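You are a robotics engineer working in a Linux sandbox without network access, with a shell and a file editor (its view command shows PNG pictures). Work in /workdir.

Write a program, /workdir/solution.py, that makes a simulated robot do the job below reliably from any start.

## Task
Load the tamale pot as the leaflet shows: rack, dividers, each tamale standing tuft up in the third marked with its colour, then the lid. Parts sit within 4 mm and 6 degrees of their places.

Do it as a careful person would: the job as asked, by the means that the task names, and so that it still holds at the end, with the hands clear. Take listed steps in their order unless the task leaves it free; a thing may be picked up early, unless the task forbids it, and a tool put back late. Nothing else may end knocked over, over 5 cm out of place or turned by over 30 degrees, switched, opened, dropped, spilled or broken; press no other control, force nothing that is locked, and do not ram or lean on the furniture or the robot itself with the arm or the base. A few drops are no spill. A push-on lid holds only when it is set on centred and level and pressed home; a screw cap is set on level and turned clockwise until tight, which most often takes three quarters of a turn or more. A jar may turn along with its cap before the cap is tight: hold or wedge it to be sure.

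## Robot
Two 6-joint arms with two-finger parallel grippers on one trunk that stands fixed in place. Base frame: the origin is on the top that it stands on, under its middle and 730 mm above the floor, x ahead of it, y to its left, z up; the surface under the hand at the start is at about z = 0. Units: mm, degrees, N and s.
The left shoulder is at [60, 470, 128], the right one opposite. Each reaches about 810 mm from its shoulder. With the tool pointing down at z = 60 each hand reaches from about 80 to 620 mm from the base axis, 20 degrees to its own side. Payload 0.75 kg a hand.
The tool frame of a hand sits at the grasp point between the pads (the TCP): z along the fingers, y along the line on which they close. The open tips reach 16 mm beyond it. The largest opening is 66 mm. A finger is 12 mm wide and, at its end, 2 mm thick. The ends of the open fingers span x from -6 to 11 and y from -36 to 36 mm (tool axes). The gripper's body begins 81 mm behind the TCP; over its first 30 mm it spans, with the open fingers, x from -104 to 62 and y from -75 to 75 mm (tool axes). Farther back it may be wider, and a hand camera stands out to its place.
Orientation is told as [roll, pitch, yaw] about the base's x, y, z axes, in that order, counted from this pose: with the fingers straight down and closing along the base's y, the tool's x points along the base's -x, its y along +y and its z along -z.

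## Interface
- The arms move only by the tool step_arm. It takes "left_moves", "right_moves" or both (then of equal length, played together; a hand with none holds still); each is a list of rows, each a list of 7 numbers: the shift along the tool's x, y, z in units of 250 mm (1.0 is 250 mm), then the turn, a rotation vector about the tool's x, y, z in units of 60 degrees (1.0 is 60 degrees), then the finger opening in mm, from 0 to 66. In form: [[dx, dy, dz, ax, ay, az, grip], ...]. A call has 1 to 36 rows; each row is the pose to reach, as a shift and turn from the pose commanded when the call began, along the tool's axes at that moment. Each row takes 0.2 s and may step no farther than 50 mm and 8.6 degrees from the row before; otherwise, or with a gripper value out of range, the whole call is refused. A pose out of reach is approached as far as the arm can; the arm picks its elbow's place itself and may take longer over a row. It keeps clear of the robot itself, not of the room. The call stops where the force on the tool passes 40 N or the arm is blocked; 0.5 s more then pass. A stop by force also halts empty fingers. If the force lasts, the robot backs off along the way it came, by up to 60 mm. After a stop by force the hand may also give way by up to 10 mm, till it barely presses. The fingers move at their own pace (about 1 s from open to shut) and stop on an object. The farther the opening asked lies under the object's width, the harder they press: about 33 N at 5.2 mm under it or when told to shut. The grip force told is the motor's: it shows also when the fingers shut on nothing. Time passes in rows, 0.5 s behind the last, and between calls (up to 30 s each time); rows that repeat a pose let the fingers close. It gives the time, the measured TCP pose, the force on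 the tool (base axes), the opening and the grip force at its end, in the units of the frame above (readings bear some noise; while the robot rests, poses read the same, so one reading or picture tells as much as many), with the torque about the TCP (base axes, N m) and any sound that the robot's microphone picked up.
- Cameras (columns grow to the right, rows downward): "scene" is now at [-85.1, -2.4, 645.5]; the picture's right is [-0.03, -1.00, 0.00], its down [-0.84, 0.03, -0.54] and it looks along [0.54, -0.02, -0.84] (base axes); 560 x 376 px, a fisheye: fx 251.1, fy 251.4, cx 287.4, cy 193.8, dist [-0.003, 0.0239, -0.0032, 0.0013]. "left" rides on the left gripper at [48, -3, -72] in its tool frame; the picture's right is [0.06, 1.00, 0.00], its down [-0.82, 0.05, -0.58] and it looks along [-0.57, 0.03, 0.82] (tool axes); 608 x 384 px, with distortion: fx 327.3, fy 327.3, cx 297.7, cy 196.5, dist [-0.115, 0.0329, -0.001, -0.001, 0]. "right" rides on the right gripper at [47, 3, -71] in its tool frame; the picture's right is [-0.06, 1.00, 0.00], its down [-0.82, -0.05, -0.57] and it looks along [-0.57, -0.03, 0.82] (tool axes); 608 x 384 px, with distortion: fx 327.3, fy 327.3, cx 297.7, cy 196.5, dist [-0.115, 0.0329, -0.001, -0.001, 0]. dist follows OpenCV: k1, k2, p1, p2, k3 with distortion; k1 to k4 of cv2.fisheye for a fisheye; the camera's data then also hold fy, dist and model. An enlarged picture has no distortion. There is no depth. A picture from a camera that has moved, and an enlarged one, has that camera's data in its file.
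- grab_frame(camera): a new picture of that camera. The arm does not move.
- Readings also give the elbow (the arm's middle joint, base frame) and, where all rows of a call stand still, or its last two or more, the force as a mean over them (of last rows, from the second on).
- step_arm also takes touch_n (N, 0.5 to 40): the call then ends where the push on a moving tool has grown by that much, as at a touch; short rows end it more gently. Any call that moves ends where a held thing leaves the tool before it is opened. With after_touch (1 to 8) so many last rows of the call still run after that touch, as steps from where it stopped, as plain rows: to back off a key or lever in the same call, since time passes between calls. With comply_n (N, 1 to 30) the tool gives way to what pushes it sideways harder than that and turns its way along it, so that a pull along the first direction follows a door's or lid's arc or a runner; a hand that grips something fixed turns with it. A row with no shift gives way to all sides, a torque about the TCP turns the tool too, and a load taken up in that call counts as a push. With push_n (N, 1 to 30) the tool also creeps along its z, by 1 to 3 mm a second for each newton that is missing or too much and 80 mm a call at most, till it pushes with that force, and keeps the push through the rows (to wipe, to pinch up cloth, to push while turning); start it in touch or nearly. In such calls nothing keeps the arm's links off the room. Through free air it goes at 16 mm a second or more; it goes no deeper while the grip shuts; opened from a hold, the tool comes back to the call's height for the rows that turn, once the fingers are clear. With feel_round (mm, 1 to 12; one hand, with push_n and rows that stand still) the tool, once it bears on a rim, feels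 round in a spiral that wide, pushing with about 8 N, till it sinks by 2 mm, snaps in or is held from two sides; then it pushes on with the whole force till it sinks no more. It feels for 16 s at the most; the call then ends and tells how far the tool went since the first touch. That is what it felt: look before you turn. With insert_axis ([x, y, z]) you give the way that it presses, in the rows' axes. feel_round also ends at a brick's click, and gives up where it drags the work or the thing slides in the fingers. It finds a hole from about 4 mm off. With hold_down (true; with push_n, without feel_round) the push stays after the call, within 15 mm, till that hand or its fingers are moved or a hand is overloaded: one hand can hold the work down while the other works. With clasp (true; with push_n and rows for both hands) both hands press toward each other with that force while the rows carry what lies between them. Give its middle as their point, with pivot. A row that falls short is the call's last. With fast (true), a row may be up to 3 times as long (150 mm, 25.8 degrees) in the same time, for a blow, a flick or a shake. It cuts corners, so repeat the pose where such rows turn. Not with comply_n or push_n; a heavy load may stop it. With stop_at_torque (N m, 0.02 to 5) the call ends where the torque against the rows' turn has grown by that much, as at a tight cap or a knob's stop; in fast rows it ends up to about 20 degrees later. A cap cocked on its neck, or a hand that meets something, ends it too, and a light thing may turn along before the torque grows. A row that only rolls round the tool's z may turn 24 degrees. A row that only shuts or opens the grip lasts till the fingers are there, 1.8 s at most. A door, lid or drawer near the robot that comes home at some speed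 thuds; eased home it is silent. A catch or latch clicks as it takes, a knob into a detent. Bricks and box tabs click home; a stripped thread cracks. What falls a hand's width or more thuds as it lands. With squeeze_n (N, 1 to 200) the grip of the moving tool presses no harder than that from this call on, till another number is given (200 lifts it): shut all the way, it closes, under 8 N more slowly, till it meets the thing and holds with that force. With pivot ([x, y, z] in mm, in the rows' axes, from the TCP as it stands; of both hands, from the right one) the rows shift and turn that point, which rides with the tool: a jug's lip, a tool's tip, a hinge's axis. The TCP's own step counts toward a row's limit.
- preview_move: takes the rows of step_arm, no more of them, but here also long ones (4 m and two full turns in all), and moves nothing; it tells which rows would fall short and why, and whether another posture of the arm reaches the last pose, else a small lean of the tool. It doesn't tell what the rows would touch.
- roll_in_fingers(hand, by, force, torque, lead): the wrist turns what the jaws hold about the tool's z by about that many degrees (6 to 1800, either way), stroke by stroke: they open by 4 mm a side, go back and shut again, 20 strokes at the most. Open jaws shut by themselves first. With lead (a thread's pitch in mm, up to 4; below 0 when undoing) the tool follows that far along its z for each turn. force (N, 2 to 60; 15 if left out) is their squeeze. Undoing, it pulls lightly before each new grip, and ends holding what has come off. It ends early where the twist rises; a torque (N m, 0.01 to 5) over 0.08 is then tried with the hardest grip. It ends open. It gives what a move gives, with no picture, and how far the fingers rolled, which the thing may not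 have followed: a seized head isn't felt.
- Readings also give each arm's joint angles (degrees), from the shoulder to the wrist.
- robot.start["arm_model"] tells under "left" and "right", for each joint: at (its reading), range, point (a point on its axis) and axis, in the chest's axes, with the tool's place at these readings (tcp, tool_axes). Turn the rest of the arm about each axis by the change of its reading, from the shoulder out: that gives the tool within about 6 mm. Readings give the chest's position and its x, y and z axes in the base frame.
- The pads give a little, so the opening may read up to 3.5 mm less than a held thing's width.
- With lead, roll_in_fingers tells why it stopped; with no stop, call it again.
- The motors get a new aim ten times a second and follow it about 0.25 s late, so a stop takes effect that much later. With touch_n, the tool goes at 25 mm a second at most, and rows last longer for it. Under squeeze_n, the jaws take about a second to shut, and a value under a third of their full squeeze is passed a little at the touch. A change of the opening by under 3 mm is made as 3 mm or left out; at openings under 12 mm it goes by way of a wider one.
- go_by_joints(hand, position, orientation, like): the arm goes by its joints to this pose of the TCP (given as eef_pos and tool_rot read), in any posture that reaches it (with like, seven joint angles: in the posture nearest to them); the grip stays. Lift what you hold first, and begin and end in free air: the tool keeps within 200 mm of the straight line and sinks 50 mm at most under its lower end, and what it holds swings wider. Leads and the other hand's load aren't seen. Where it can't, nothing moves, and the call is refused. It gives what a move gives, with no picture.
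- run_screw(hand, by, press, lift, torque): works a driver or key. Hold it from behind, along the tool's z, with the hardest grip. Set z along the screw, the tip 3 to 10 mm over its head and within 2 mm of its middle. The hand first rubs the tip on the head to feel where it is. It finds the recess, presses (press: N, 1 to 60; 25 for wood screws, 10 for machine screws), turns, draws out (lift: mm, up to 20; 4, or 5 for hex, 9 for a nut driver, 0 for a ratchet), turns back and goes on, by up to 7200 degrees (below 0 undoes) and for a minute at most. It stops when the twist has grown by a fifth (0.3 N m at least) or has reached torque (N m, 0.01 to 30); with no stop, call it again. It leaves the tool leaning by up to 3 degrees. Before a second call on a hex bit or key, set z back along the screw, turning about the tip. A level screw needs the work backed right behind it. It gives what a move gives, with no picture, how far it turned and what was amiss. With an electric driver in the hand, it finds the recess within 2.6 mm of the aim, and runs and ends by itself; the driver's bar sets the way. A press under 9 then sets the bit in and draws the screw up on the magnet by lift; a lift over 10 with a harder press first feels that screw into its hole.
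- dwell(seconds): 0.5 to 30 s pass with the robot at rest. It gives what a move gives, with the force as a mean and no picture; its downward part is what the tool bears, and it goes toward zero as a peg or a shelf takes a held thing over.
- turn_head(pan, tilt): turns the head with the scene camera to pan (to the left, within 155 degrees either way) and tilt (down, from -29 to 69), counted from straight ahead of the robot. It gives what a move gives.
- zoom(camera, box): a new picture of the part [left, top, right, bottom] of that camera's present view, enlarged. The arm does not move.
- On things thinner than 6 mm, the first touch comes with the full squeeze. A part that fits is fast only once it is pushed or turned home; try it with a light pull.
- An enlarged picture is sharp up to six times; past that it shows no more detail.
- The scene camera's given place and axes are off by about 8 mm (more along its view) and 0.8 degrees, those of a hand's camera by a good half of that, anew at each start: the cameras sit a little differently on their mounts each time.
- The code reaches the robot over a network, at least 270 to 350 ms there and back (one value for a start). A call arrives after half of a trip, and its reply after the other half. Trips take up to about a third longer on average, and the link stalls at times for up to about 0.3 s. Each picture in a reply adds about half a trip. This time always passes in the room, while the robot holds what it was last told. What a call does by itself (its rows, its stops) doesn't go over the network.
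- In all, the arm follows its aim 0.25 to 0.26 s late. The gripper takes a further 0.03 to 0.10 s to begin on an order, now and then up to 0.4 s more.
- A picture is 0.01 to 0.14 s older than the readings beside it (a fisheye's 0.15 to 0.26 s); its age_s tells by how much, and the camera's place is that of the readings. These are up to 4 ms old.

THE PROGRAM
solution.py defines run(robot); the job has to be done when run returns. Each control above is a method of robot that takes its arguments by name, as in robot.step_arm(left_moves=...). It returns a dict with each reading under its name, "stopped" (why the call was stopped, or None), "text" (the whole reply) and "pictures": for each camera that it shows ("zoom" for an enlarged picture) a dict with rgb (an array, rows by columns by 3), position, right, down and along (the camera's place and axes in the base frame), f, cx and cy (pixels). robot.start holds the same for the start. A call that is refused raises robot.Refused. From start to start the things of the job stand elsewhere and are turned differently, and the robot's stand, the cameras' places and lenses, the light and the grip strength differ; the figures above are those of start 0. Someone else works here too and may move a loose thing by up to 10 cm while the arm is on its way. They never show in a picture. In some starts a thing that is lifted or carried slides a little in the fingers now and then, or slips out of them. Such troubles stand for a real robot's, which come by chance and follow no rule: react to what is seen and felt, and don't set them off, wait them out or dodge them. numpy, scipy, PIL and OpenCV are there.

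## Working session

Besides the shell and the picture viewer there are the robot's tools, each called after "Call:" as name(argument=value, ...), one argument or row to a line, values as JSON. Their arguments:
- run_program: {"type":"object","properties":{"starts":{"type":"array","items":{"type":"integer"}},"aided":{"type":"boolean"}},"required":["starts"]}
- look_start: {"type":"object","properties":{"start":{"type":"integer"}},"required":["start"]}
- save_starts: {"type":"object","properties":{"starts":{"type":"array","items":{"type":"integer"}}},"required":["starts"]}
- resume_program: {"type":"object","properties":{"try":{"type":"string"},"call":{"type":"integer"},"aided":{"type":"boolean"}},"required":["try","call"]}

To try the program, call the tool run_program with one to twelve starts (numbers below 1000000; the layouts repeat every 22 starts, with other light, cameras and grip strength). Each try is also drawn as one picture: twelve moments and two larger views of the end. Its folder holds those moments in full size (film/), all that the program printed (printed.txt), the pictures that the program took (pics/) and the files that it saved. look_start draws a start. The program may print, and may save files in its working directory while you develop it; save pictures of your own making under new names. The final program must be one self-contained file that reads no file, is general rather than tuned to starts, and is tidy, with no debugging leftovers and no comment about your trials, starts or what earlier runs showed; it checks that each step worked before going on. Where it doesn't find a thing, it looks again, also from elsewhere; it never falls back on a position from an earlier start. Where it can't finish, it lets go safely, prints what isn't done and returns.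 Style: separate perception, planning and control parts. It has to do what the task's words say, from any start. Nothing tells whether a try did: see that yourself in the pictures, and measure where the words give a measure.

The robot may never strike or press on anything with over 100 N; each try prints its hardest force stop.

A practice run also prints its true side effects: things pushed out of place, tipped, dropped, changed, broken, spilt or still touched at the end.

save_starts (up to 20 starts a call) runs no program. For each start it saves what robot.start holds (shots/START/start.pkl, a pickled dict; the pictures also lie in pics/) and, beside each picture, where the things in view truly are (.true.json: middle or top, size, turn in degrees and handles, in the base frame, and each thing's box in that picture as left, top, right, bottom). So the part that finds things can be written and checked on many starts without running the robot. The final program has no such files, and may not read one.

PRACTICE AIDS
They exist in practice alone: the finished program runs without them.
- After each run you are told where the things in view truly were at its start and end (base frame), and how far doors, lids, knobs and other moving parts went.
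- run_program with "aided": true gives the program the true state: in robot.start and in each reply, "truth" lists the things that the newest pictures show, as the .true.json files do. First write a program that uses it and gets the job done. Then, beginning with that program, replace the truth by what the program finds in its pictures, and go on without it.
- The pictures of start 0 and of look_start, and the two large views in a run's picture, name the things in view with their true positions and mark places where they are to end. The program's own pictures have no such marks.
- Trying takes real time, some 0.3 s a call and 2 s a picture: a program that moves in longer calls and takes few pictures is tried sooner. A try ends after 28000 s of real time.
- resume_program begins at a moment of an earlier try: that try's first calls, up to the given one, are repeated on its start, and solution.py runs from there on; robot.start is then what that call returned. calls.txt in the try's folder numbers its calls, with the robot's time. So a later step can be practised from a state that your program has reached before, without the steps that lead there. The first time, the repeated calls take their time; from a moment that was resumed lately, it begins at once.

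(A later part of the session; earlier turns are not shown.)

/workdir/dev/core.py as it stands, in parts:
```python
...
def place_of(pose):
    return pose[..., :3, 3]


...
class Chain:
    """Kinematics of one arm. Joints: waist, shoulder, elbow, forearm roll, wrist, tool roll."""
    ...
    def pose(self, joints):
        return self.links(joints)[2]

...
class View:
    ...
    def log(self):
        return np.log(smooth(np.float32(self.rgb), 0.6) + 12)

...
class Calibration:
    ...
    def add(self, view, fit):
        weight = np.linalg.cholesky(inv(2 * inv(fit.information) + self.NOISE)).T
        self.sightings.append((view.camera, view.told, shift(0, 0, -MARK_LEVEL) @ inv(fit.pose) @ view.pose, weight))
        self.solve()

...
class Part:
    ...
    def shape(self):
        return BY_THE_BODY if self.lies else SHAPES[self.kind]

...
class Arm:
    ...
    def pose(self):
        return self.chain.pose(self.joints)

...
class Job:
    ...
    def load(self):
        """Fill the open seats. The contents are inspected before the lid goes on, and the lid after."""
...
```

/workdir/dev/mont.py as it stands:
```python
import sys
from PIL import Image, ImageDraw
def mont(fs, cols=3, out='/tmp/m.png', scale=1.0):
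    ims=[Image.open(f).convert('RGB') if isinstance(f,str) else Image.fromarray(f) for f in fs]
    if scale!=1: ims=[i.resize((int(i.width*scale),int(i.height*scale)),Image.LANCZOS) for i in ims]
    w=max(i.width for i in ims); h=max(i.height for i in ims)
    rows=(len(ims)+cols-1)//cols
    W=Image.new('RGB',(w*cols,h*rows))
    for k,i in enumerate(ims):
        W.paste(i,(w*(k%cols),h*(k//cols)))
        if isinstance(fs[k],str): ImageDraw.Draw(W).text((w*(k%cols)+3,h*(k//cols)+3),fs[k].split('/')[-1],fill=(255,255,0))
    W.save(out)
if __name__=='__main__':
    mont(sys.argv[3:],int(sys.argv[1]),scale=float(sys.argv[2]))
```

Call:
run_program(
  starts=[130,131,132,133,134,135,136,137,138,139,140,141],
  aided=true,
)

```text
start 130: the program ran to its end; ended at 234 s after 139 calls; force stops 0; side effects: none; picture: runs/028_start130/film.png
truly, at the start (base frame, mm): steaming rack middle [249.0, 213.0, 63.0], turned -90.0 degrees; divider middle [447.0, -170.0, 58.0], turned 0.0 degrees; divider middle [447.0, -240.0, 58.0], turned 0.0 degrees; divider middle [447.0, -310.0, 58.0], turned 0.0 degrees; green tamale middle [79.0, -138.0, 20.0], turned -91.0 degrees; green tamale middle [74.0, 65.0, 50.0], turned -41.0 degrees; green tamale middle [-6.0, -269.0, 50.0], turned 6.0 degrees; red tamale middle [279.0, -381.0, 59.0], turned 0.0 degrees; red tamale middle [354.0, -172.0, 59.0], turned 40.0 degrees; red tamale middle [498.0, -381.0, 59.0], turned -176.0 degrees; pink tamale middle [179.0, -54.0, 59.0], turned -134.0 degrees; pink tamale middle [227.0, -173.0, 59.0], turned 99.0 degrees; pink tamale middle [342.0, -242.0, 59.0], turned -74.0 degrees; tamale pot lid middle [501.0, 330.0, 31.0], turned -84.0 degrees; milk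 fudge middle [230.0, 701.0, 9.0], turned 176.0 degrees; tamale pot middle [332.0, -2.0, 80.0], turned -90.0 degrees
truly, at the end (base frame, mm): steaming rack middle [332.0, -2.0, 67.0], turned -90.0 degrees; divider middle [447.0, -170.0, 58.0], turned 0.0 degrees; divider middle [447.0, -239.0, 58.0], turned 0.0 degrees; divider middle [443.0, -276.0, 58.0], turned 0.0 degrees; green tamale middle [79.0, -138.0, 20.0], turned -91.0 degrees; green tamale middle [74.0, 65.0, 50.0], turned -41.0 degrees; green tamale middle [-6.0, -269.0, 50.0], turned 6.0 degrees; red tamale middle [279.0, -381.0, 59.0], turned 0.0 degrees; red tamale middle [354.0, -172.0, 59.0], turned 40.0 degrees; red tamale middle [498.0, -381.0, 59.0], turned -176.0 degrees; pink tamale middle [179.0, -54.0, 59.0], turned -134.0 degrees; pink tamale middle [227.0, -173.0, 59.0], turned 99.0 degrees; pink tamale middle [342.0, -242.0, 59.0], turned -74.0 degrees; tamale pot lid middle [501.0, 330.0, 31.0], turned -84.0 degrees; milk fudge middle [230.0, 701.0, 9.0], turned 176.0 degrees; coconut bar middle [90.0, 691.0, 9.0], turned -175.0 degrees

start 131: the program ran to its end; ended at 338 s after 205 calls; force stops 0; side effects: none; picture: runs/028_start131/film.png
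truly, at the start (base frame, mm): steaming rack middle [166.0, 261.0, 61.0], turned -106.0 degrees; divider middle [447.0, -170.0, 58.0], turned 0.0 degrees; divider middle [447.0, -240.0, 58.0], turned 0.0 degrees; divider middle [447.0, -310.0, 58.0], turned 0.0 degrees; green tamale middle [175.0, 35.0, 59.0], turned -49.0 degrees; green tamale middle [235.0, -176.0, 59.0], turned 108.0 degrees; green tamale middle [230.0, -246.0, 59.0], turned -99.0 degrees; red tamale middle [73.0, -251.0, 20.0], turned -90.0 degrees; red tamale middle [475.0, -39.0, 59.0], turned 39.0 degrees; red tamale middle [394.0, -467.0, 19.0], turned -176.0 degrees; pink tamale middle [207.0, -382.0, 59.0], turned 18.0 degrees; pink tamale middle [68.0, -71.0, 50.0], turned 121.0 degrees; pink tamale middle [344.0, -331.0, 59.0], turned -57.0 degrees; tamale pot lid middle [420.0, 290.0, 31.0], turned -90.0 degrees; milk fudge middle [230.0, 701.0, 9.0], turned 176.0 degrees; tamale pot middle [332.0, -2.0, 80.0], turned -90.0 degrees
truly, at the end (base frame, mm): steaming rack middle [333.0, 2.0, 67.0], turned -91.0 degrees; divider middle [446.0, -172.0, 58.0], turned 0.0 degrees; divider middle [310.0, 43.0, 88.0], turned 120.0 degrees; divider middle [373.0, 3.0, 88.0], turned 2.0 degrees; green tamale middle [175.0, 35.0, 59.0], turned -49.0 degrees; green tamale middle [235.0, -176.0, 59.0], turned 108.0 degrees; green tamale middle [230.0, -246.0, 59.0], turned -99.0 degrees; red tamale middle [73.0, -251.0, 20.0], turned -90.0 degrees; red tamale middle [475.0, -39.0, 59.0], turned 40.0 degrees; red tamale middle [394.0, -467.0, 19.0], turned -176.0 degrees; pink tamale middle [207.0, -382.0, 59.0], turned 18.0 degrees; pink tamale middle [68.0, -71.0, 50.0], turned 121.0 degrees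; pink tamale middle [344.0, -331.0, 59.0], turned -57.0 degrees; tamale pot lid middle [420.0, 290.0, 31.0], turned -90.0 degrees; milk fudge middle [230.0, 701.0, 9.0], turned 176.0 degrees; coconut bar middle [90.0, 691.0, 9.0], turned -175.0 degrees

start 132: the program ran to its end; ended at 241 s after 138 calls; force stops 0; side effects: none; picture: runs/028_start132/film.png
truly, at the start (base frame, mm): steaming rack middle [200.0, 234.0, 61.0], turned -173.0 degrees; divider middle [447.0, -170.0, 58.0], turned 0.0 degrees; divider middle [447.0, -240.0, 58.0], turned 0.0 degrees; divider middle [447.0, -310.0, 58.0], turned 0.0 degrees; green tamale middle [313.0, -466.0, 19.0], turned -179.0 degrees; green tamale middle [76.0, -336.0, 20.0], turned 90.0 degrees; green tamale middle [309.0, -312.0, 59.0], turned -20.0 degrees; red tamale middle [122.0, -119.0, 50.0], turned -177.0 degrees; red tamale middle [477.0, -85.0, 59.0], turned 92.0 degrees; red tamale middle [474.0, -378.0, 59.0], turned 99.0 degrees; pink tamale middle [61.0, -251.0, 50.0], turned 36.0 degrees; pink tamale middle [263.0, -248.0, 59.0], turned -169.0 degrees; pink tamale middle [342.0, -242.0, 59.0], turned -74.0 degrees; tamale pot lid middle [485.0, 336.0, 31.0], turned 13.0 degrees; milk fudge middle [230.0, 701.0, 9.0], turned 176.0 degrees
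truly, at the end (base frame, mm): steaming rack middle [333.0, -2.0, 67.0], turned -90.0 degrees; divider middle [447.0, -170.0, 58.0], turned 0.0 degrees; divider middle [447.0, -239.0, 58.0], turned 0.0 degrees; divider middle [447.0, -276.0, 58.0], turned 0.0 degrees; green tamale middle [313.0, -466.0, 19.0], turned -179.0 degrees; green tamale middle [76.0, -336.0, 20.0], turned 90.0 degrees; green tamale middle [309.0, -312.0, 59.0], turned -20.0 degrees; red tamale middle [122.0, -119.0, 50.0], turned -177.0 degrees; red tamale middle [477.0, -85.0, 59.0], turned 92.0 degrees; red tamale middle [474.0, -378.0, 59.0], turned 99.0 degrees; pink tamale middle [61.0, -251.0, 50.0], turned 36.0 degrees; pink tamale middle [263.0, -248.0, 59.0], turned -169.0 degrees; pink tamale middle [342.0, -242.0, 59.0], turned -74.0 degrees; tamale pot lid middle [485.0, 336.0, 31.0], turned 13.0 degrees; milk fudge middle [230.0, 701.0, 9.0], turned 176.0 degrees; coconut bar middle [90.0, 691.0, 9.0], turned -175.0 degrees

start 133: the program ran to its end; ended at 281 s after 169 calls; force stops 0; side effects: none; picture: runs/028_start133/film.png
truly, at the start (base frame, mm): steaming rack middle [249.0, 213.0, 63.0], turned -90.0 degrees; divider middle [447.0, -170.0, 58.0], turned 0.0 degrees; divider middle [447.0, -240.0, 58.0], turned 0.0 degrees; divider middle [447.0, -310.0, 58.0], turned 0.0 degrees; green tamale middle [193.0, 55.0, 59.0], turned 25.0 degrees; green tamale middle [85.0, -97.0, 20.0], turned -89.0 degrees; green tamale middle [202.0, -473.0, 19.0], turned 0.0 degrees; red tamale middle [271.0, -179.0, 59.0], turned -20.0 degrees; red tamale middle [484.0, 81.0, 59.0], turned -4.0 degrees; red tamale middle [440.0, -376.0, 59.0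], turned -53.0 degrees; pink tamale middle [64.0, -185.0, 50.0], turned -97.0 degrees; pink tamale middle [257.0, -335.0, 59.0], turned 145.0 degrees; pink tamale middle [599.0, -337.0, 19.0], turned 94.0 degrees; tamale pot lid middle [420.0, 290.0, 31.0], turned -90.0 degrees; milk fudge middle [230.0, 701.0, 9.0], turned 176.0 degrees
truly, at the end (base frame, mm): steaming rack middle [332.0, -2.0, 67.0], turned -90.0 degrees; divider middle [447.0, -169.0, 58.0], turned 0.0 degrees; divider middle [447.0, -206.0, 58.0], turned 0.0 degrees; divider middle [377.0, -1.0, 88.0], turned 0.0 degrees; green tamale middle [193.0, 55.0, 59.0], turned 25.0 degrees; green tamale middle [85.0, -97.0, 20.0], turned -89.0 degrees; green tamale middle [202.0, -473.0, 19.0], turned 0.0 degrees; red tamale middle [271.0, -179.0, 59.0], turned -20.0 degrees; red tamale middle [484.0, 81.0, 59.0], turned -4.0 degrees; red tamale middle [440.0, -376.0, 59.0], turned -53.0 degrees; pink tamale middle [64.0, -185.0, 50.0], turned -97.0 degrees; pink tamale middle [257.0, -335.0, 59.0], turned 145.0 degrees; pink tamale middle [599.0, -337.0, 19.0], turned 94.0 degrees; tamale pot lid middle [420.0, 290.0, 31.0], turned -90.0 degrees; milk fudge middle [230.0, 701.0, 9.0], turned 176.0 degrees; coconut bar middle [90.0, 691.0, 9.0], turned -175.0 degrees

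start 134: the program ran to its end; ended at 278 s after 175 calls; force stops 0; side effects: none; picture: runs/028_start134/film.png
truly, at the start (base frame, mm): steaming rack middle [249.0, 213.0, 63.0], turned -90.0 degrees; divider middle [447.0, -170.0, 58.0], turned 0.0 degrees; divider middle [447.0, -240.0, 58.0], turned 0.0 degrees; divider middle [447.0, -310.0, 58.0], turned 0.0 degrees; green tamale middle [265.0, -270.0, 59.0], turned -34.0 degrees; green tamale middle [304.0, -388.0, 59.0], turned -150.0 degrees; green tamale middle [-2.0, -226.0, 50.0], turned -42.0 degrees; red tamale middle [168.0, -236.0, 59.0], turned 78.0 degrees; red tamale middle [365.0, -178.0, 59.0], turned 155.0 degrees; red tamale middle [425.0, -412.0, 50.0], turned 128.0 degrees; pink tamale middle [62.0, -107.0, 50.0], turned -156.0 degrees; pink tamale middle [102.0, 15.0, 50.0], turned 172.0 degrees; pink tamale middle [342.0, -242.0, 59.0], turned -74.0 degrees; tamale pot lid middle [420.0, 290.0, 31.0], turned -90.0 degrees; milk fudge middle [230.0, 701.0, 9.0], turned 176.0 degrees; coconut bar middle [90.0, 691.0, 9.0], turned -175.0 degrees
truly, at the end (base frame, mm): steaming rack middle [334.0, -2.0, 67.0], turned -90.0 degrees; divider middle [447.0, -170.0, 58.0], turned 0.0 degrees; divider middle [443.0, -239.0, 58.0], turned 0.0 degrees; divider middle [379.0, -1.0, 88.0], turned 0.0 degrees; green tamale middle [265.0, -270.0, 59.0], turned -34.0 degrees; green tamale middle [304.0, -388.0, 59.0], turned -150.0 degrees; green tamale middle [-2.0, -226.0, 50.0], turned -42.0 degrees; red tamale middle [168.0, -236.0, 59.0], turned 78.0 degrees; red tamale middle [365.0, -178.0, 59.0], turned 155.0 degrees; red tamale middle [425.0, -412.0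, 50.0], turned 128.0 degrees; pink tamale middle [62.0, -107.0, 50.0], turned -156.0 degrees; pink tamale middle [102.0, 15.0, 50.0], turned 172.0 degrees; pink tamale middle [342.0, -242.0, 59.0], turned -74.0 degrees; tamale pot lid middle [420.0, 290.0, 31.0], turned -90.0 degrees; milk fudge middle [230.0, 701.0, 9.0], turned 176.0 degrees; coconut bar middle [90.0, 691.0, 9.0], turned -175.0 degrees

start 135: the program ran to its end; ended at 306 s after 195 calls; force stops 0; side effects: none; picture: runs/028_start135/film.png
truly, at the start (base frame, mm): steaming rack middle [198.0, 280.0, 61.0], turned 177.0 degrees; divider middle [447.0, -170.0, 58.0], turned 0.0 degrees; divider middle [447.0, -240.0, 58.0], turned 0.0 degrees; divider middle [447.0, -310.0, 58.0], turned 0.0 degrees; green tamale middle [79.0, -55.0, 19.0], turned 89.0 degrees; green tamale middle [160.0, 45.0, 59.0], turned -142.0 degrees; green tamale middle [81.0, -162.0, 50.0], turned -66.0 degrees; red tamale middle [249.0, -376.0, 59.0], turned 91.0 degrees; red tamale middle [478.0, -118.0, 59.0], turned -14.0 degrees; red tamale middle [359.0, -252.0, 59.0], turned -100.0 degrees; pink tamale middle [176.0, -256.0, 59.0], turned 154.0 degrees; pink tamale middle [260.0, -263.0, 59.0], turned -62.0 degrees; pink tamale middle [458.0, -372.0, 59.0], turned -180.0 degrees; tamale pot lid middle [498.0, 351.0, 31.0], turned 0.0 degrees; milk fudge middle [230.0, 701.0, 9.0], turned 176.0 degrees; coconut bar middle [90.0, 691.0, 9.0], turned -175.0 degrees
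truly, at the end (base frame, mm): steaming rack middle [333.0, -3.0, 67.0], turned 150.0 degrees; divider middle [433.0, -170.0, 28.0], turned -39.0 degrees; divider middle [309.0, 39.0, 88.0], turned 120.0 degrees; divider middle [381.0, -3.0, 88.0], turned 1.0 degrees; green tamale middle [79.0, -55.0, 19.0], turned 89.0 degrees; green tamale middle [160.0, 45.0, 59.0], turned -142.0 degrees; green tamale middle [81.0, -162.0, 50.0], turned -66.0 degrees; red tamale middle [249.0, -376.0, 59.0], turned 91.0 degrees; red tamale middle [478.0, -118.0, 59.0], turned -14.0 degrees; red tamale middle [359.0, -252.0, 59.0], turned -100.0 degrees; pink tamale middle [176.0, -256.0, 59.0], turned 154.0 degrees; pink tamale middle [260.0, -263.0, 59.0], turned -62.0 degrees; pink tamale middle [458.0, -372.0, 59.0], turned -180.0 degrees; tamale pot lid middle [498.0, 351.0, 31.0], turned 0.0 degrees; milk fudge middle [230.0, 701.0, 9.0], turned 176.0 degrees; coconut bar middle [90.0, 691.0, 9.0], turned -175.0 degrees

start 136: the program ran to its end; ended at 265 s after 168 calls; force stops 0; side effects: none; picture: runs/028_start136/film.png
truly, at the start (base frame, mm): steaming rack middle [198.0, 292.0, 61.0], turned -78.0 degrees; divider middle [447.0, -170.0, 58.0], turned 0.0 degrees; divider middle [447.0, -240.0, 58.0], turned 0.0 degrees; divider middle [447.0, -310.0, 58.0], turned 0.0 degrees; green tamale middle [205.0, -118.0, 59.0], turned -3.0 degrees; green tamale middle [202.0, -378.0, 59.0], turned 140.0 degrees; green tamale middle [266.0, -218.0, 59.0], turned 35.0 degrees; red tamale middle [127.0, 35.0, 50.0], turned -12.0 degrees; red tamale middle [342.0, -172.0, 59.0], turned 98.0 degrees; red tamale middle [347.0, -366.0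, 59.0], turned -30.0 degrees; pink tamale middle [163.0, -286.0, 59.0], turned -88.0 degrees; pink tamale middle [84.0, -191.0, 19.0], turned -92.0 degrees; pink tamale middle [315.0, -288.0, 59.0], turned -34.0 degrees; tamale pot lid middle [420.0, 290.0, 31.0], turned -90.0 degrees; milk fudge middle [230.0, 701.0, 9.0], turned 176.0 degrees; tamale pot middle [332.0, -2.0, 80.0], turned -90.0 degrees
truly, at the end (base frame, mm): steaming rack middle [333.0, -2.0, 67.0], turned -90.0 degrees; divider middle [447.0, -169.0, 58.0], turned 0.0 degrees; divider middle [456.0, -206.0, 58.0], turned 0.0 degrees; divider middle [379.0, -1.0, 88.0], turned 0.0 degrees; green tamale middle [205.0, -118.0, 59.0], turned -3.0 degrees; green tamale middle [202.0, -378.0, 59.0], turned 140.0 degrees; green tamale middle [266.0, -218.0, 59.0], turned 35.0 degrees; red tamale middle [127.0, 35.0, 50.0], turned -12.0 degrees; red tamale middle [342.0, -172.0, 59.0], turned 98.0 degrees; red tamale middle [347.0, -366.0, 59.0], turned -30.0 degrees; pink tamale middle [163.0, -286.0, 59.0], turned -88.0 degrees; pink tamale middle [84.0, -191.0, 19.0], turned -92.0 degrees; pink tamale middle [315.0, -288.0, 59.0], turned -34.0 degrees; tamale pot lid middle [420.0, 290.0, 31.0], turned -90.0 degrees; milk fudge middle [230.0, 701.0, 9.0], turned 176.0 degrees; coconut bar middle [90.0, 691.0, 9.0], turned -175.0 degrees

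start 137: the program ran to its end; ended at 266 s after 167 calls; force stops 0; side effects: none; picture: runs/028_start137/film.png
truly, at the start (base frame, mm): steaming rack middle [181.0, 281.0, 61.0], turned 154.0 degrees; divider middle [447.0, -170.0, 58.0], turned 0.0 degrees; divider middle [447.0, -240.0, 58.0], turned 0.0 degrees; divider middle [447.0, -310.0, 58.0], turned 0.0 degrees; green tamale middle [116.0, -7.0, 50.0], turned -61.0 degrees; green tamale middle [15.0, -159.0, 50.0], turned 105.0 degrees; green tamale middle [230.0, -467.0, 19.0], turned -179.0 degrees; red tamale middle [67.0, -75.0, 50.0], turned 99.0 degrees; red tamale middle [342.0, -172.0, 59.0], turned 98.0 degrees; red tamale middle [502.0, -361.0, 59.0], turned 34.0 degrees; pink tamale middle [218.0, -292.0, 59.0], turned 119.0 degrees; pink tamale middle [200.0, -224.0, 59.0], turned -121.0 degrees; pink tamale middle [329.0, -337.0, 59.0], turned -87.0 degrees; tamale pot lid middle [465.0, 363.0, 31.0], turned -28.0 degrees; milk fudge middle [230.0, 701.0, 9.0], turned 176.0 degrees; coconut bar middle [90.0, 691.0, 9.0], turned -175.0 degrees
truly, at the end (base frame, mm): steaming rack middle [333.0, -2.0, 67.0], turned 150.0 degrees; divider middle [447.0, -170.0, 58.0], turned 0.0 degrees; divider middle [453.0, -245.0, 58.0], turned 0.0 degrees; divider middle [380.0, -1.0, 88.0], turned 0.0 degrees; green tamale middle [116.0, -7.0, 50.0], turned -61.0 degrees; green tamale middle [15.0, -159.0, 50.0], turned 105.0 degrees; green tamale middle [230.0, -467.0, 19.0], turned -179.0 degrees; red tamale middle [67.0, -75.0, 50.0], turned 99.0 degrees; red tamale middle [342.0, -172.0, 59.0], turned 98.0 degrees; red tamale middle [502.0, -361.0, 59.0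], turned 34.0 degrees; pink tamale middle [218.0, -292.0, 59.0], turned 119.0 degrees; pink tamale middle [200.0, -224.0, 59.0], turned -121.0 degrees; pink tamale middle [329.0, -337.0, 59.0], turned -87.0 degrees; tamale pot lid middle [465.0, 363.0, 31.0], turned -28.0 degrees; milk fudge middle [230.0, 701.0, 9.0], turned 176.0 degrees; coconut bar middle [90.0, 691.0, 9.0], turned -175.0 degrees

start 138: the program ran to its end; ended at 242 s after 137 calls; force stops 0; side effects: none; picture: runs/028_start138/film.png
truly, at the start (base frame, mm): steaming rack middle [177.0, 282.0, 58.0], turned -31.0 degrees; divider middle [447.0, -170.0, 58.0], turned 0.0 degrees; divider middle [447.0, -240.0, 58.0], turned 0.0 degrees; divider middle [447.0, -310.0, 58.0], turned 0.0 degrees; green tamale middle [32.0, -87.0, 50.0], turned -80.0 degrees; green tamale middle [248.0, -253.0, 59.0], turned -43.0 degrees; green tamale middle [266.0, -376.0, 59.0], turned 165.0 degrees; red tamale middle [73.0, -274.0, 19.0], turned 90.0 degrees; red tamale middle [467.0, 88.0, 59.0], turned -157.0 degrees; red tamale middle [445.0, -379.0, 59.0], turned -138.0 degrees; pink tamale middle [199.0, -354.0, 59.0], turned -171.0 degrees; pink tamale middle [182.0, 51.0, 59.0], turned -51.0 degrees; pink tamale middle [363.0, -386.0, 59.0], turned -96.0 degrees; tamale pot lid middle [420.0, 290.0, 31.0], turned -90.0 degrees; milk fudge middle [230.0, 701.0, 9.0], turned 176.0 degrees
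truly, at the end (base frame, mm): steaming rack middle [333.0, -2.0, 67.0], turned -90.0 degrees; divider middle [447.0, -170.0, 58.0], turned 0.0 degrees; divider middle [447.0, -239.0, 58.0], turned 0.0 degrees; divider middle [449.0, -292.0, 28.0], turned 0.0 degrees; green tamale middle [32.0, -87.0, 50.0], turned -80.0 degrees; green tamale middle [248.0, -253.0, 59.0], turned -43.0 degrees; green tamale middle [266.0, -376.0, 59.0], turned 165.0 degrees; red tamale middle [73.0, -274.0, 19.0], turned 90.0 degrees; red tamale middle [467.0, 88.0, 59.0], turned -157.0 degrees; red tamale middle [445.0, -379.0, 59.0], turned -138.0 degrees; pink tamale middle [199.0, -354.0, 59.0], turned -171.0 degrees; pink tamale middle [182.0, 51.0, 59.0], turned -51.0 degrees; pink tamale middle [363.0, -386.0, 59.0], turned -96.0 degrees; tamale pot lid middle [420.0, 290.0, 31.0], turned -90.0 degrees; milk fudge middle [230.0, 701.0, 9.0], turned 176.0 degrees; coconut bar middle [90.0, 691.0, 9.0], turned -175.0 degrees

start 139: the program ran to its end; ended at 314 s after 202 calls; force stops 0; side effects: none; picture: runs/028_start139/film.png
truly, at the start (base frame, mm): steaming rack middle [249.0, 213.0, 63.0], turned -90.0 degrees; divider middle [447.0, -170.0, 58.0], turned 0.0 degrees; divider middle [447.0, -240.0, 58.0], turned 0.0 degrees; divider middle [447.0, -310.0, 58.0], turned 0.0 degrees; green tamale middle [118.0, -203.0, 50.0], turned 110.0 degrees; green tamale middle [189.0, -120.0, 59.0], turned 58.0 degrees; green tamale middle [118.0, -307.0, 50.0], turned -89.0 degrees; red tamale middle [265.0, -468.0, 20.0], turned 180.0 degrees; red tamale middle [350.0, -196.0, 59.0], turned -160.0 degrees; red tamale middle [443.0, -375.0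, 59.0], turned -148.0 degrees; pink tamale middle [66.0, -77.0, 50.0], turned 46.0 degrees; pink tamale middle [82.0, 70.0, 19.0], turned -88.0 degrees; pink tamale middle [318.0, -292.0, 59.0], turned -10.0 degrees; tamale pot lid middle [492.0, 359.0, 31.0], turned 71.0 degrees; milk fudge middle [230.0, 701.0, 9.0], turned 176.0 degrees; coconut bar middle [90.0, 691.0, 9.0], turned -175.0 degrees
truly, at the end (base frame, mm): steaming rack middle [333.0, -2.0, 67.0], turned -90.0 degrees; divider middle [440.0, -113.0, 19.0], turned 1.0 degrees; divider middle [309.0, 40.0, 88.0], turned 120.0 degrees; divider middle [380.0, -2.0, 88.0], turned 0.0 degrees; green tamale middle [118.0, -203.0, 50.0], turned 110.0 degrees; green tamale middle [189.0, -120.0, 59.0], turned 58.0 degrees; green tamale middle [118.0, -307.0, 50.0], turned -89.0 degrees; red tamale middle [265.0, -468.0, 20.0], turned 180.0 degrees; red tamale middle [350.0, -196.0, 59.0], turned -160.0 degrees; red tamale middle [443.0, -375.0, 59.0], turned -148.0 degrees; pink tamale middle [66.0, -77.0, 50.0], turned 46.0 degrees; pink tamale middle [82.0, 70.0, 19.0], turned -88.0 degrees; pink tamale middle [318.0, -292.0, 59.0], turned -10.0 degrees; tamale pot lid middle [492.0, 359.0, 31.0], turned 71.0 degrees; milk fudge middle [230.0, 701.0, 9.0], turned 176.0 degrees; coconut bar middle [90.0, 691.0, 9.0], turned -175.0 degrees

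start 140: the program ran to its end; ended at 231 s after 137 calls; force stops 0; side effects: none; picture: runs/028_start140/film.png
truly, at the start (base frame, mm): steaming rack middle [165.0, 263.0, 61.0], turned 162.0 degrees; divider middle [447.0, -170.0, 58.0], turned 0.0 degrees; divider middle [447.0, -240.0, 58.0], turned 0.0 degrees; divider middle [447.0, -310.0, 58.0], turned 0.0 degrees; green tamale middle [190.0, -122.0, 59.0], turned 119.0 degrees; green tamale middle [33.0, -204.0, 50.0], turned 174.0 degrees; green tamale middle [262.0, -473.0, 19.0], turned 5.0 degrees; red tamale middle [273.0, -242.0, 59.0], turned -52.0 degrees; red tamale middle [342.0, -172.0, 59.0], turned 98.0 degrees; red tamale middle [528.0, -470.0, 20.0], turned 179.0 degrees; pink tamale middle [172.0, -319.0, 59.0], turned -103.0 degrees; pink tamale middle [193.0, -252.0, 59.0], turned -55.0 degrees; pink tamale middle [342.0, -242.0, 59.0], turned -74.0 degrees; tamale pot lid middle [420.0, 290.0, 31.0], turned -90.0 degrees; milk fudge middle [230.0, 701.0, 9.0], turned 176.0 degrees
truly, at the end (base frame, mm): steaming rack middle [332.0, -1.0, 67.0], turned 150.0 degrees; divider middle [447.0, -170.0, 58.0], turned 0.0 degrees; divider middle [447.0, -239.0, 58.0], turned 0.0 degrees; divider middle [443.0, -276.0, 58.0], turned 0.0 degrees; green tamale middle [190.0, -122.0, 59.0], turned 119.0 degrees; green tamale middle [33.0, -204.0, 50.0], turned 174.0 degrees; green tamale middle [262.0, -473.0, 19.0], turned 5.0 degrees; red tamale middle [273.0, -242.0, 59.0], turned -52.0 degrees; red tamale middle [342.0, -172.0, 59.0], turned 98.0 degrees; red tamale middle [528.0, -470.0, 20.0], turned 179.0 degrees; pink tamale middle [172.0, -319.0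, 59.0], turned -103.0 degrees; pink tamale middle [193.0, -252.0, 59.0], turned -55.0 degrees; pink tamale middle [342.0, -242.0, 59.0], turned -74.0 degrees; tamale pot lid middle [420.0, 290.0, 31.0], turned -90.0 degrees; milk fudge middle [230.0, 701.0, 9.0], turned 176.0 degrees; coconut bar middle [90.0, 691.0, 9.0], turned -175.0 degrees

start 141: the program ran to its end; ended at 310 s after 196 calls; force stops 0; side effects: none; picture: runs/028_start141/film.png
truly, at the start (base frame, mm): steaming rack middle [227.0, 270.0, 63.0], turned -72.0 degrees; divider middle [447.0, -170.0, 58.0], turned 0.0 degrees; divider middle [447.0, -240.0, 58.0], turned 0.0 degrees; divider middle [447.0, -310.0, 58.0], turned 0.0 degrees; green tamale middle [54.0, -306.0, 50.0], turned -164.0 degrees; green tamale middle [230.0, -474.0, 19.0], turned 4.0 degrees; green tamale middle [90.0, 27.0, 50.0], turned -34.0 degrees; red tamale middle [31.0, -120.0, 50.0], turned -28.0 degrees; red tamale middle [342.0, -172.0, 59.0], turned 98.0 degrees; red tamale middle [321.0, -376.0, 59.0], turned -62.0 degrees; pink tamale middle [203.0, -274.0, 59.0], turned 103.0 degrees; pink tamale middle [184.0, -26.0, 59.0], turned -135.0 degrees; pink tamale middle [325.0, -288.0, 59.0], turned 71.0 degrees; tamale pot lid middle [475.0, 372.0, 31.0], turned 69.0 degrees; milk fudge middle [230.0, 701.0, 9.0], turned 176.0 degrees; coconut bar middle [90.0, 691.0, 9.0], turned -175.0 degrees
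truly, at the end (base frame, mm): steaming rack middle [332.0, -1.0, 67.0], turned -90.0 degrees; divider middle [443.0, -169.0, 58.0], turned 0.0 degrees; divider middle [309.0, 40.0, 88.0], turned 120.0 degrees; divider middle [380.0, -2.0, 88.0], turned 0.0 degrees; green tamale middle [54.0, -306.0, 50.0], turned -164.0 degrees; green tamale middle [230.0, -474.0, 19.0], turned 4.0 degrees; green tamale middle [90.0, 27.0, 50.0], turned -34.0 degrees; red tamale middle [31.0, -120.0, 50.0], turned -28.0 degrees; red tamale middle [342.0, -172.0, 59.0], turned 98.0 degrees; red tamale middle [321.0, -376.0, 59.0], turned -62.0 degrees; pink tamale middle [203.0, -274.0, 59.0], turned 103.0 degrees; pink tamale middle [184.0, -26.0, 59.0], turned -135.0 degrees; pink tamale middle [325.0, -288.0, 59.0], turned 71.0 degrees; tamale pot lid middle [475.0, 372.0, 31.0], turned 69.0 degrees; milk fudge middle [230.0, 701.0, 9.0], turned 176.0 degrees; coconut bar middle [90.0, 691.0, 9.0], turned -175.0 degrees
```

```bash
cd /workdir; for d in runs/028_*; do echo $d $(grep DROP $d/debug.txt) ; grep TRUTH $d/debug.txt | grep -v ", 88.0\]" | sed -E "s/.*'centre': (\[[^]]*\]).*'yaw': ([-0-9.]*).*'tilt': ([-0-9.]*).*/    \1 yaw \2 tilt \3/" | grep -v "447.0, -\(170\|239\|240\|169\).0, 58" | cut -c1-200; done
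cat > dev/dv.py <<'E'
import sys, glob, pickle, cv2, numpy as np
rows=[]
for d in sys.argv[1:]:
    L=pickle.load(open(glob.glob('/workdir/runs/%s*'%d)[0]+'/log.pkl','rb'))
    ims=[cv2.imdecode(L['views'][i]['pic']['rgb'],1) for i in L['drop_views'][:3]]
    rows.append(np.hstack([cv2.resize(im,(int(im.shape[1]*384/im.shape[0]),384)) for im in ims]))
w=max(r.shape[1] for r in rows)
cv2.imwrite('/tmp/m.png',np.vstack([np.pad(r,((0,0),(0,w-r.shape[1]),(0,0))) for r in rows]))
E
python3 dev/dv.py 028_start135 028_start138 028_start139
```

```text
runs/028_start130 DROP 0 height 22
    [443.0, -276.0, 58.0] yaw 0.0 tilt 49
runs/028_start131 DROP 2 height 25
    [446.0, -172.0, 58.0] yaw 0.0 tilt 0
runs/028_start132 DROP 0 height 92
    [447.0, -276.0, 58.0] yaw 0.0 tilt 49
runs/028_start133 DROP 1 height 124
    [447.0, -206.0, 58.0] yaw 0.0 tilt 49
runs/028_start134 DROP 1 height 24
    [443.0, -239.0, 58.0] yaw 0.0 tilt 4
runs/028_start135 DROP 2 height 66
    [433.0, -170.0, 28.0] yaw -39.0 tilt 90
runs/028_start136 DROP 1 height 65
    [456.0, -206.0, 58.0] yaw 0.0 tilt 49
runs/028_start137 DROP 1 height 64
    [453.0, -245.0, 58.0] yaw 0.0 tilt 4
runs/028_start138 DROP 0 height 122
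    [449.0, -292.0, 28.0] yaw 0.0 tilt 90
runs/028_start139 DROP 2 height 30
    [440.0, -113.0, 19.0] yaw 1.0 tilt 101
runs/028_start140 DROP 0 height 70
    [443.0, -276.0, 58.0] yaw 0.0 tilt 49
runs/028_start141 DROP 2 height 39
    [443.0, -169.0, 58.0] yaw 0.0 tilt 4
```

View /tmp/m.png

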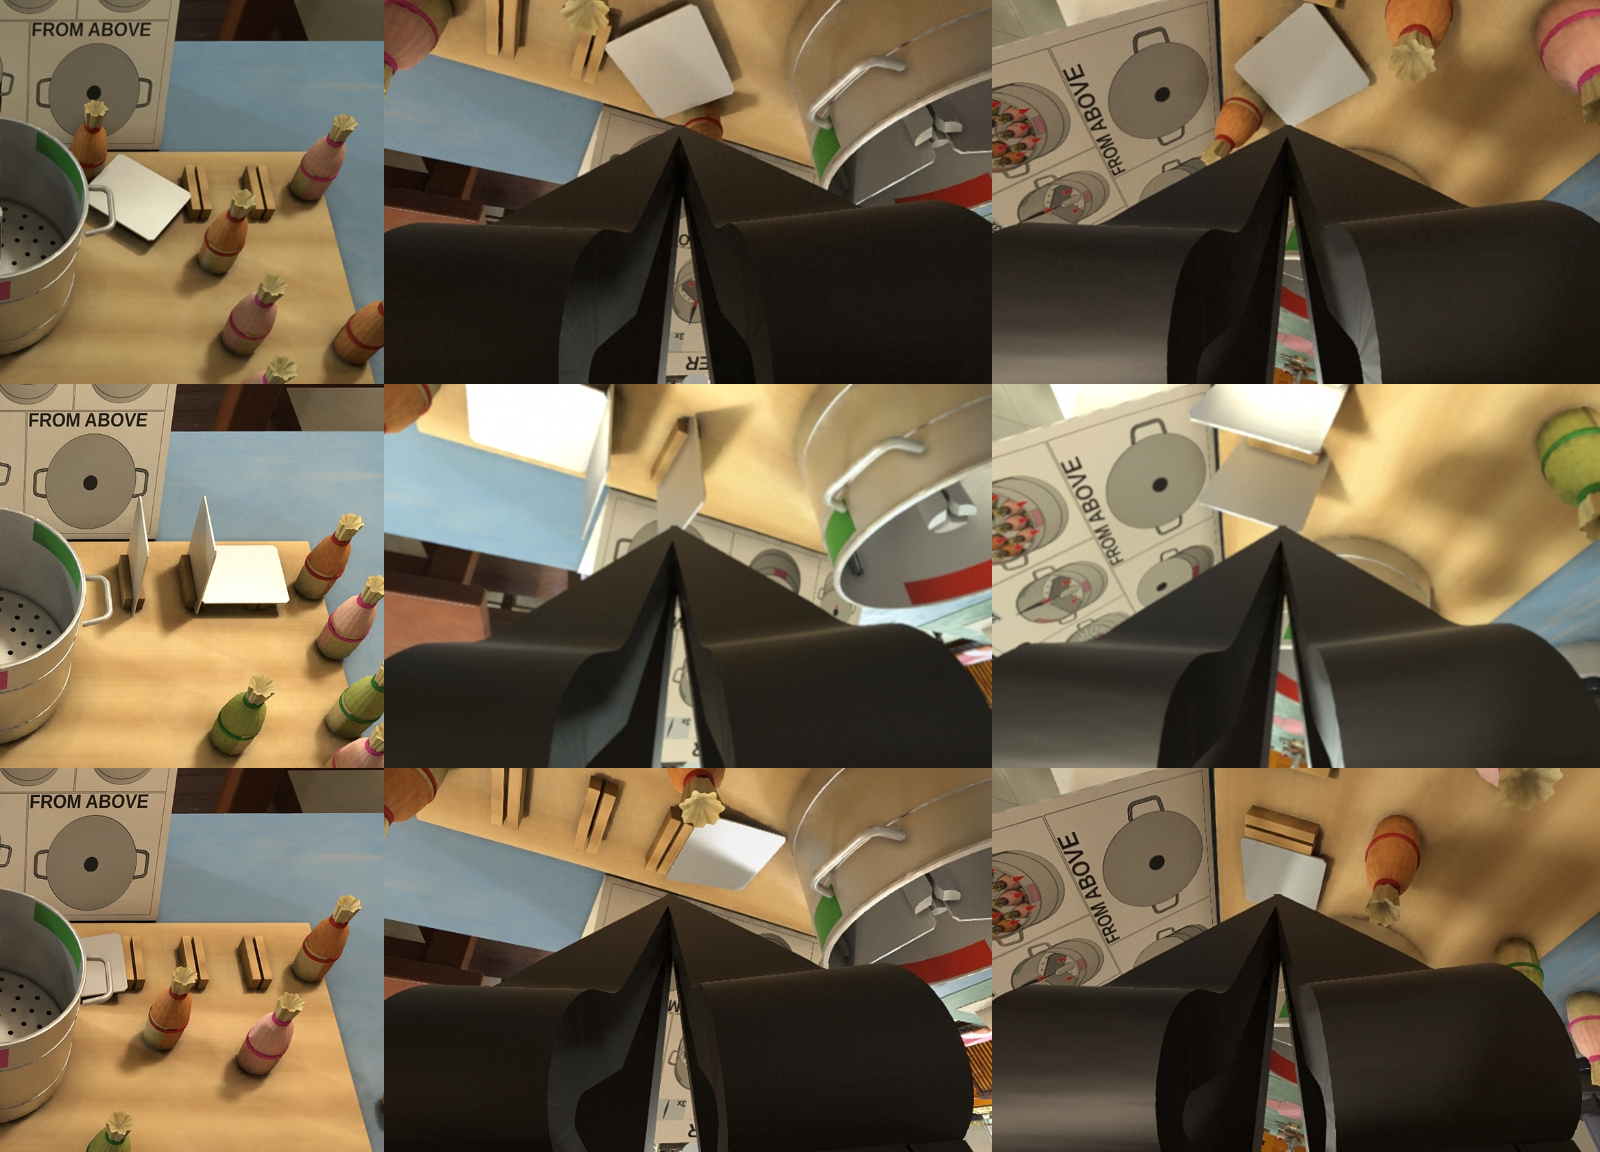

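```bash
cd /workdir; cat > /tmp/t.py <<'E'
import pickle,glob
for d,n in (('021_start25',177),('022_start59',176),('024_start68',188),('027_start117',175)):
    L=pickle.load(open('/workdir/runs/%s/log.pkl'%d,'rb')); seen=set()
    for v in L['views']:
        if v['n']>n and v['truth'] and v['n']<n+90:
            for t in v['truth']:
                k=(t['name'],tuple(t['centre']),t.get('yaw'),t.get('tilt'))
                if t['name']=='divider' and k not in seen and t['centre'][2]<80: seen.add(k); print(d,v['n'],t)
E
python3 /tmp/t.py | cut -c1-250; cat dev/lg.py | head -60
```

```text
021_start25 180 {'name': 'divider', 'centre': [445.0, -169.0, 58.0], 'size': [83.0, 2.0, 98.0], 'yaw': 0.0, 'tilt': 4, 'foot_top_z': [9.0, 107.0]}
022_start59 181 {'name': 'divider', 'centre': [362.0, -143.0, 10.0], 'size': [83.0, 2.0, 98.0], 'yaw': 13.0, 'tilt': 90, 'foot_top_z': [9.0, 11.0]}
024_start68 193 {'name': 'divider', 'centre': [445.0, -170.0, 58.0], 'size': [83.0, 2.0, 98.0], 'yaw': 0.0, 'tilt': 2, 'foot_top_z': [9.0, 107.0]}
027_start117 180 {'name': 'divider', 'centre': [379.0, -129.0, 35.0], 'size': [83.0, 2.0, 98.0], 'yaw': 22.0, 'tilt': 60, 'foot_top_z': [9.0, 60.0]}
import sys, pickle, glob, time
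sys.path.insert(0,'/workdir/dev')
from core import *
from mont import mont
np.set_printoptions(suppress=True, linewidth=200, precision=2)
RUNS=sorted(glob.glob('/workdir/runs/01[01]_start*'))
def load(d):
    L=pickle.load(open(d+'/log.pkl','rb'))
    for v in L['views']:
        v['pic']=dict(v['pic']); v['pic']['rgb']=cv2.imdecode(v['pic']['rgb'],1)
    return L
def setup(L):
    s=L['start']; hands=('left','right')
    chains={h:Chain(s['arm_model'][h],np.array(s['chest position'])) for h in hands}
    mounts={h:inv(read_pose(s,h))@told_pose(s['pictures'][h]) for h in hands}
    return Calibration(chains,mounts)
def mk(cal,v):
    w=View(v["camera"],v["pic"]); w.pose=cal.camera_pose(v["camera"],w.told); return w
def dots(img,px,col=(255,255,0),k=1):
    for p in np.round(np.asarray(px).reshape(-1,2)*k+(k-1)/2).astype(int):
        if 0<=p[0]<img.shape[1] and 0<=p[1]<img.shape[0]: img[p[1],p[0]]=col
    return img
POT_TRUE=upright([332,-2,9],0)
def cals(): return pickle.load(open('/workdir/dev/cals.pkl','rb'))
def all_truth(L):
    T=[]
    for tr in [L['start'].get('truth')]+[v['truth'] for v in L['views']]:
        for t in tr or []:
            if not any(u['name']==t['name'] and norm(np.array(u['centre'])-t['centre'])<10 for u in T): T.append(t)
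    return T
def tamale_truth(t):
    c=np.array(t['centre'],float)
    if t['tilt']<45: return shift(c-[0,0,50])
    a=t['yaw']+90; want=-90 if c[1]<-440 and c[0]<560 else (180 if c[0]<200 else 0)
    if abs(wrap(a-want))>90: a+=180
    return shift(c)@turn('z',a)@turn('y',90)@shift(0,0,-50)
```

```bash
cd /workdir; cat > /tmp/t.py <<'E'
import sys; sys.path.insert(0,'/workdir/dev')
from lg import *
for d,n in (('022_start59',176),('027_start117',175),('019_start8',283),('023_start67',250),('024_start73',335),('025_start81',87),('024_start70',521)):
    L=pickle.load(open('/workdir/runs/%s/log.pkl'%d,'rb')); s=L['start']
    for m in L['moves']:
        if n-3<=m['n']<=n+2:
            ch=Chain(s['arm_model'][m['hand']],np.array(s['chest position']))
            print(d,m['n'],m['load'],place_of(ch.pose(m['path'])).round()[[0,-1]].tolist())
E
python3 /tmp/t.py; ls runs/027_start117/film; cat runs/027_start117/film/*.txt 2>/dev/null | head
```

```text
022_start59 174 divider [[437.0, -173.0, 109.0], [437.0, -173.0, 139.0]]
022_start59 178 None [[356.0, -143.0, 274.0], [357.0, -143.0, 309.0]]
027_start117 173 divider [[446.0, -170.0, 107.0], [446.0, -169.0, 137.0]]
027_start117 177 None [[362.0, -139.0, 271.0], [363.0, -139.0, 306.0]]
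019_start8 281 tamale [[169.0, -319.0, 112.0], [168.0, -319.0, 142.0]]
019_start8 285 None [[211.0, -236.0, 287.0], [302.0, -561.0, 341.0]]
023_start67 248 tamale [[250.0, -337.0, 113.0], [249.0, -336.0, 143.0]]
023_start67 252 None [[271.0, -191.0, 306.0], [270.0, -191.0, 341.0]]
024_start73 333 tamale [[349.0, -204.0, 115.0], [348.0, -203.0, 145.0]]
024_start73 337 None [[320.0, -154.0, 358.0], [319.0, -154.0, 393.0]]
025_start81 85 rack [[249.0, 215.0, 115.0], [250.0, 215.0, 145.0]]
025_start81 89 None [[251.0, 218.0, 276.0], [251.0, 218.0, 311.0]]
024_start70 519 lid [[419.0, 291.0, 58.0], [419.0, 291.0, 88.0]]
024_start70 523 None [[345.0, 207.0, 294.0], [345.0, 207.0, 329.0]]
00_0s.png
01_32s.png
02_70s.png
03_95s.png
04_142s.png
05_200s.png
06_276s.png
07_382s.png
08_527s.png
09_623s.png
10_734s.png
11_859s.png
```

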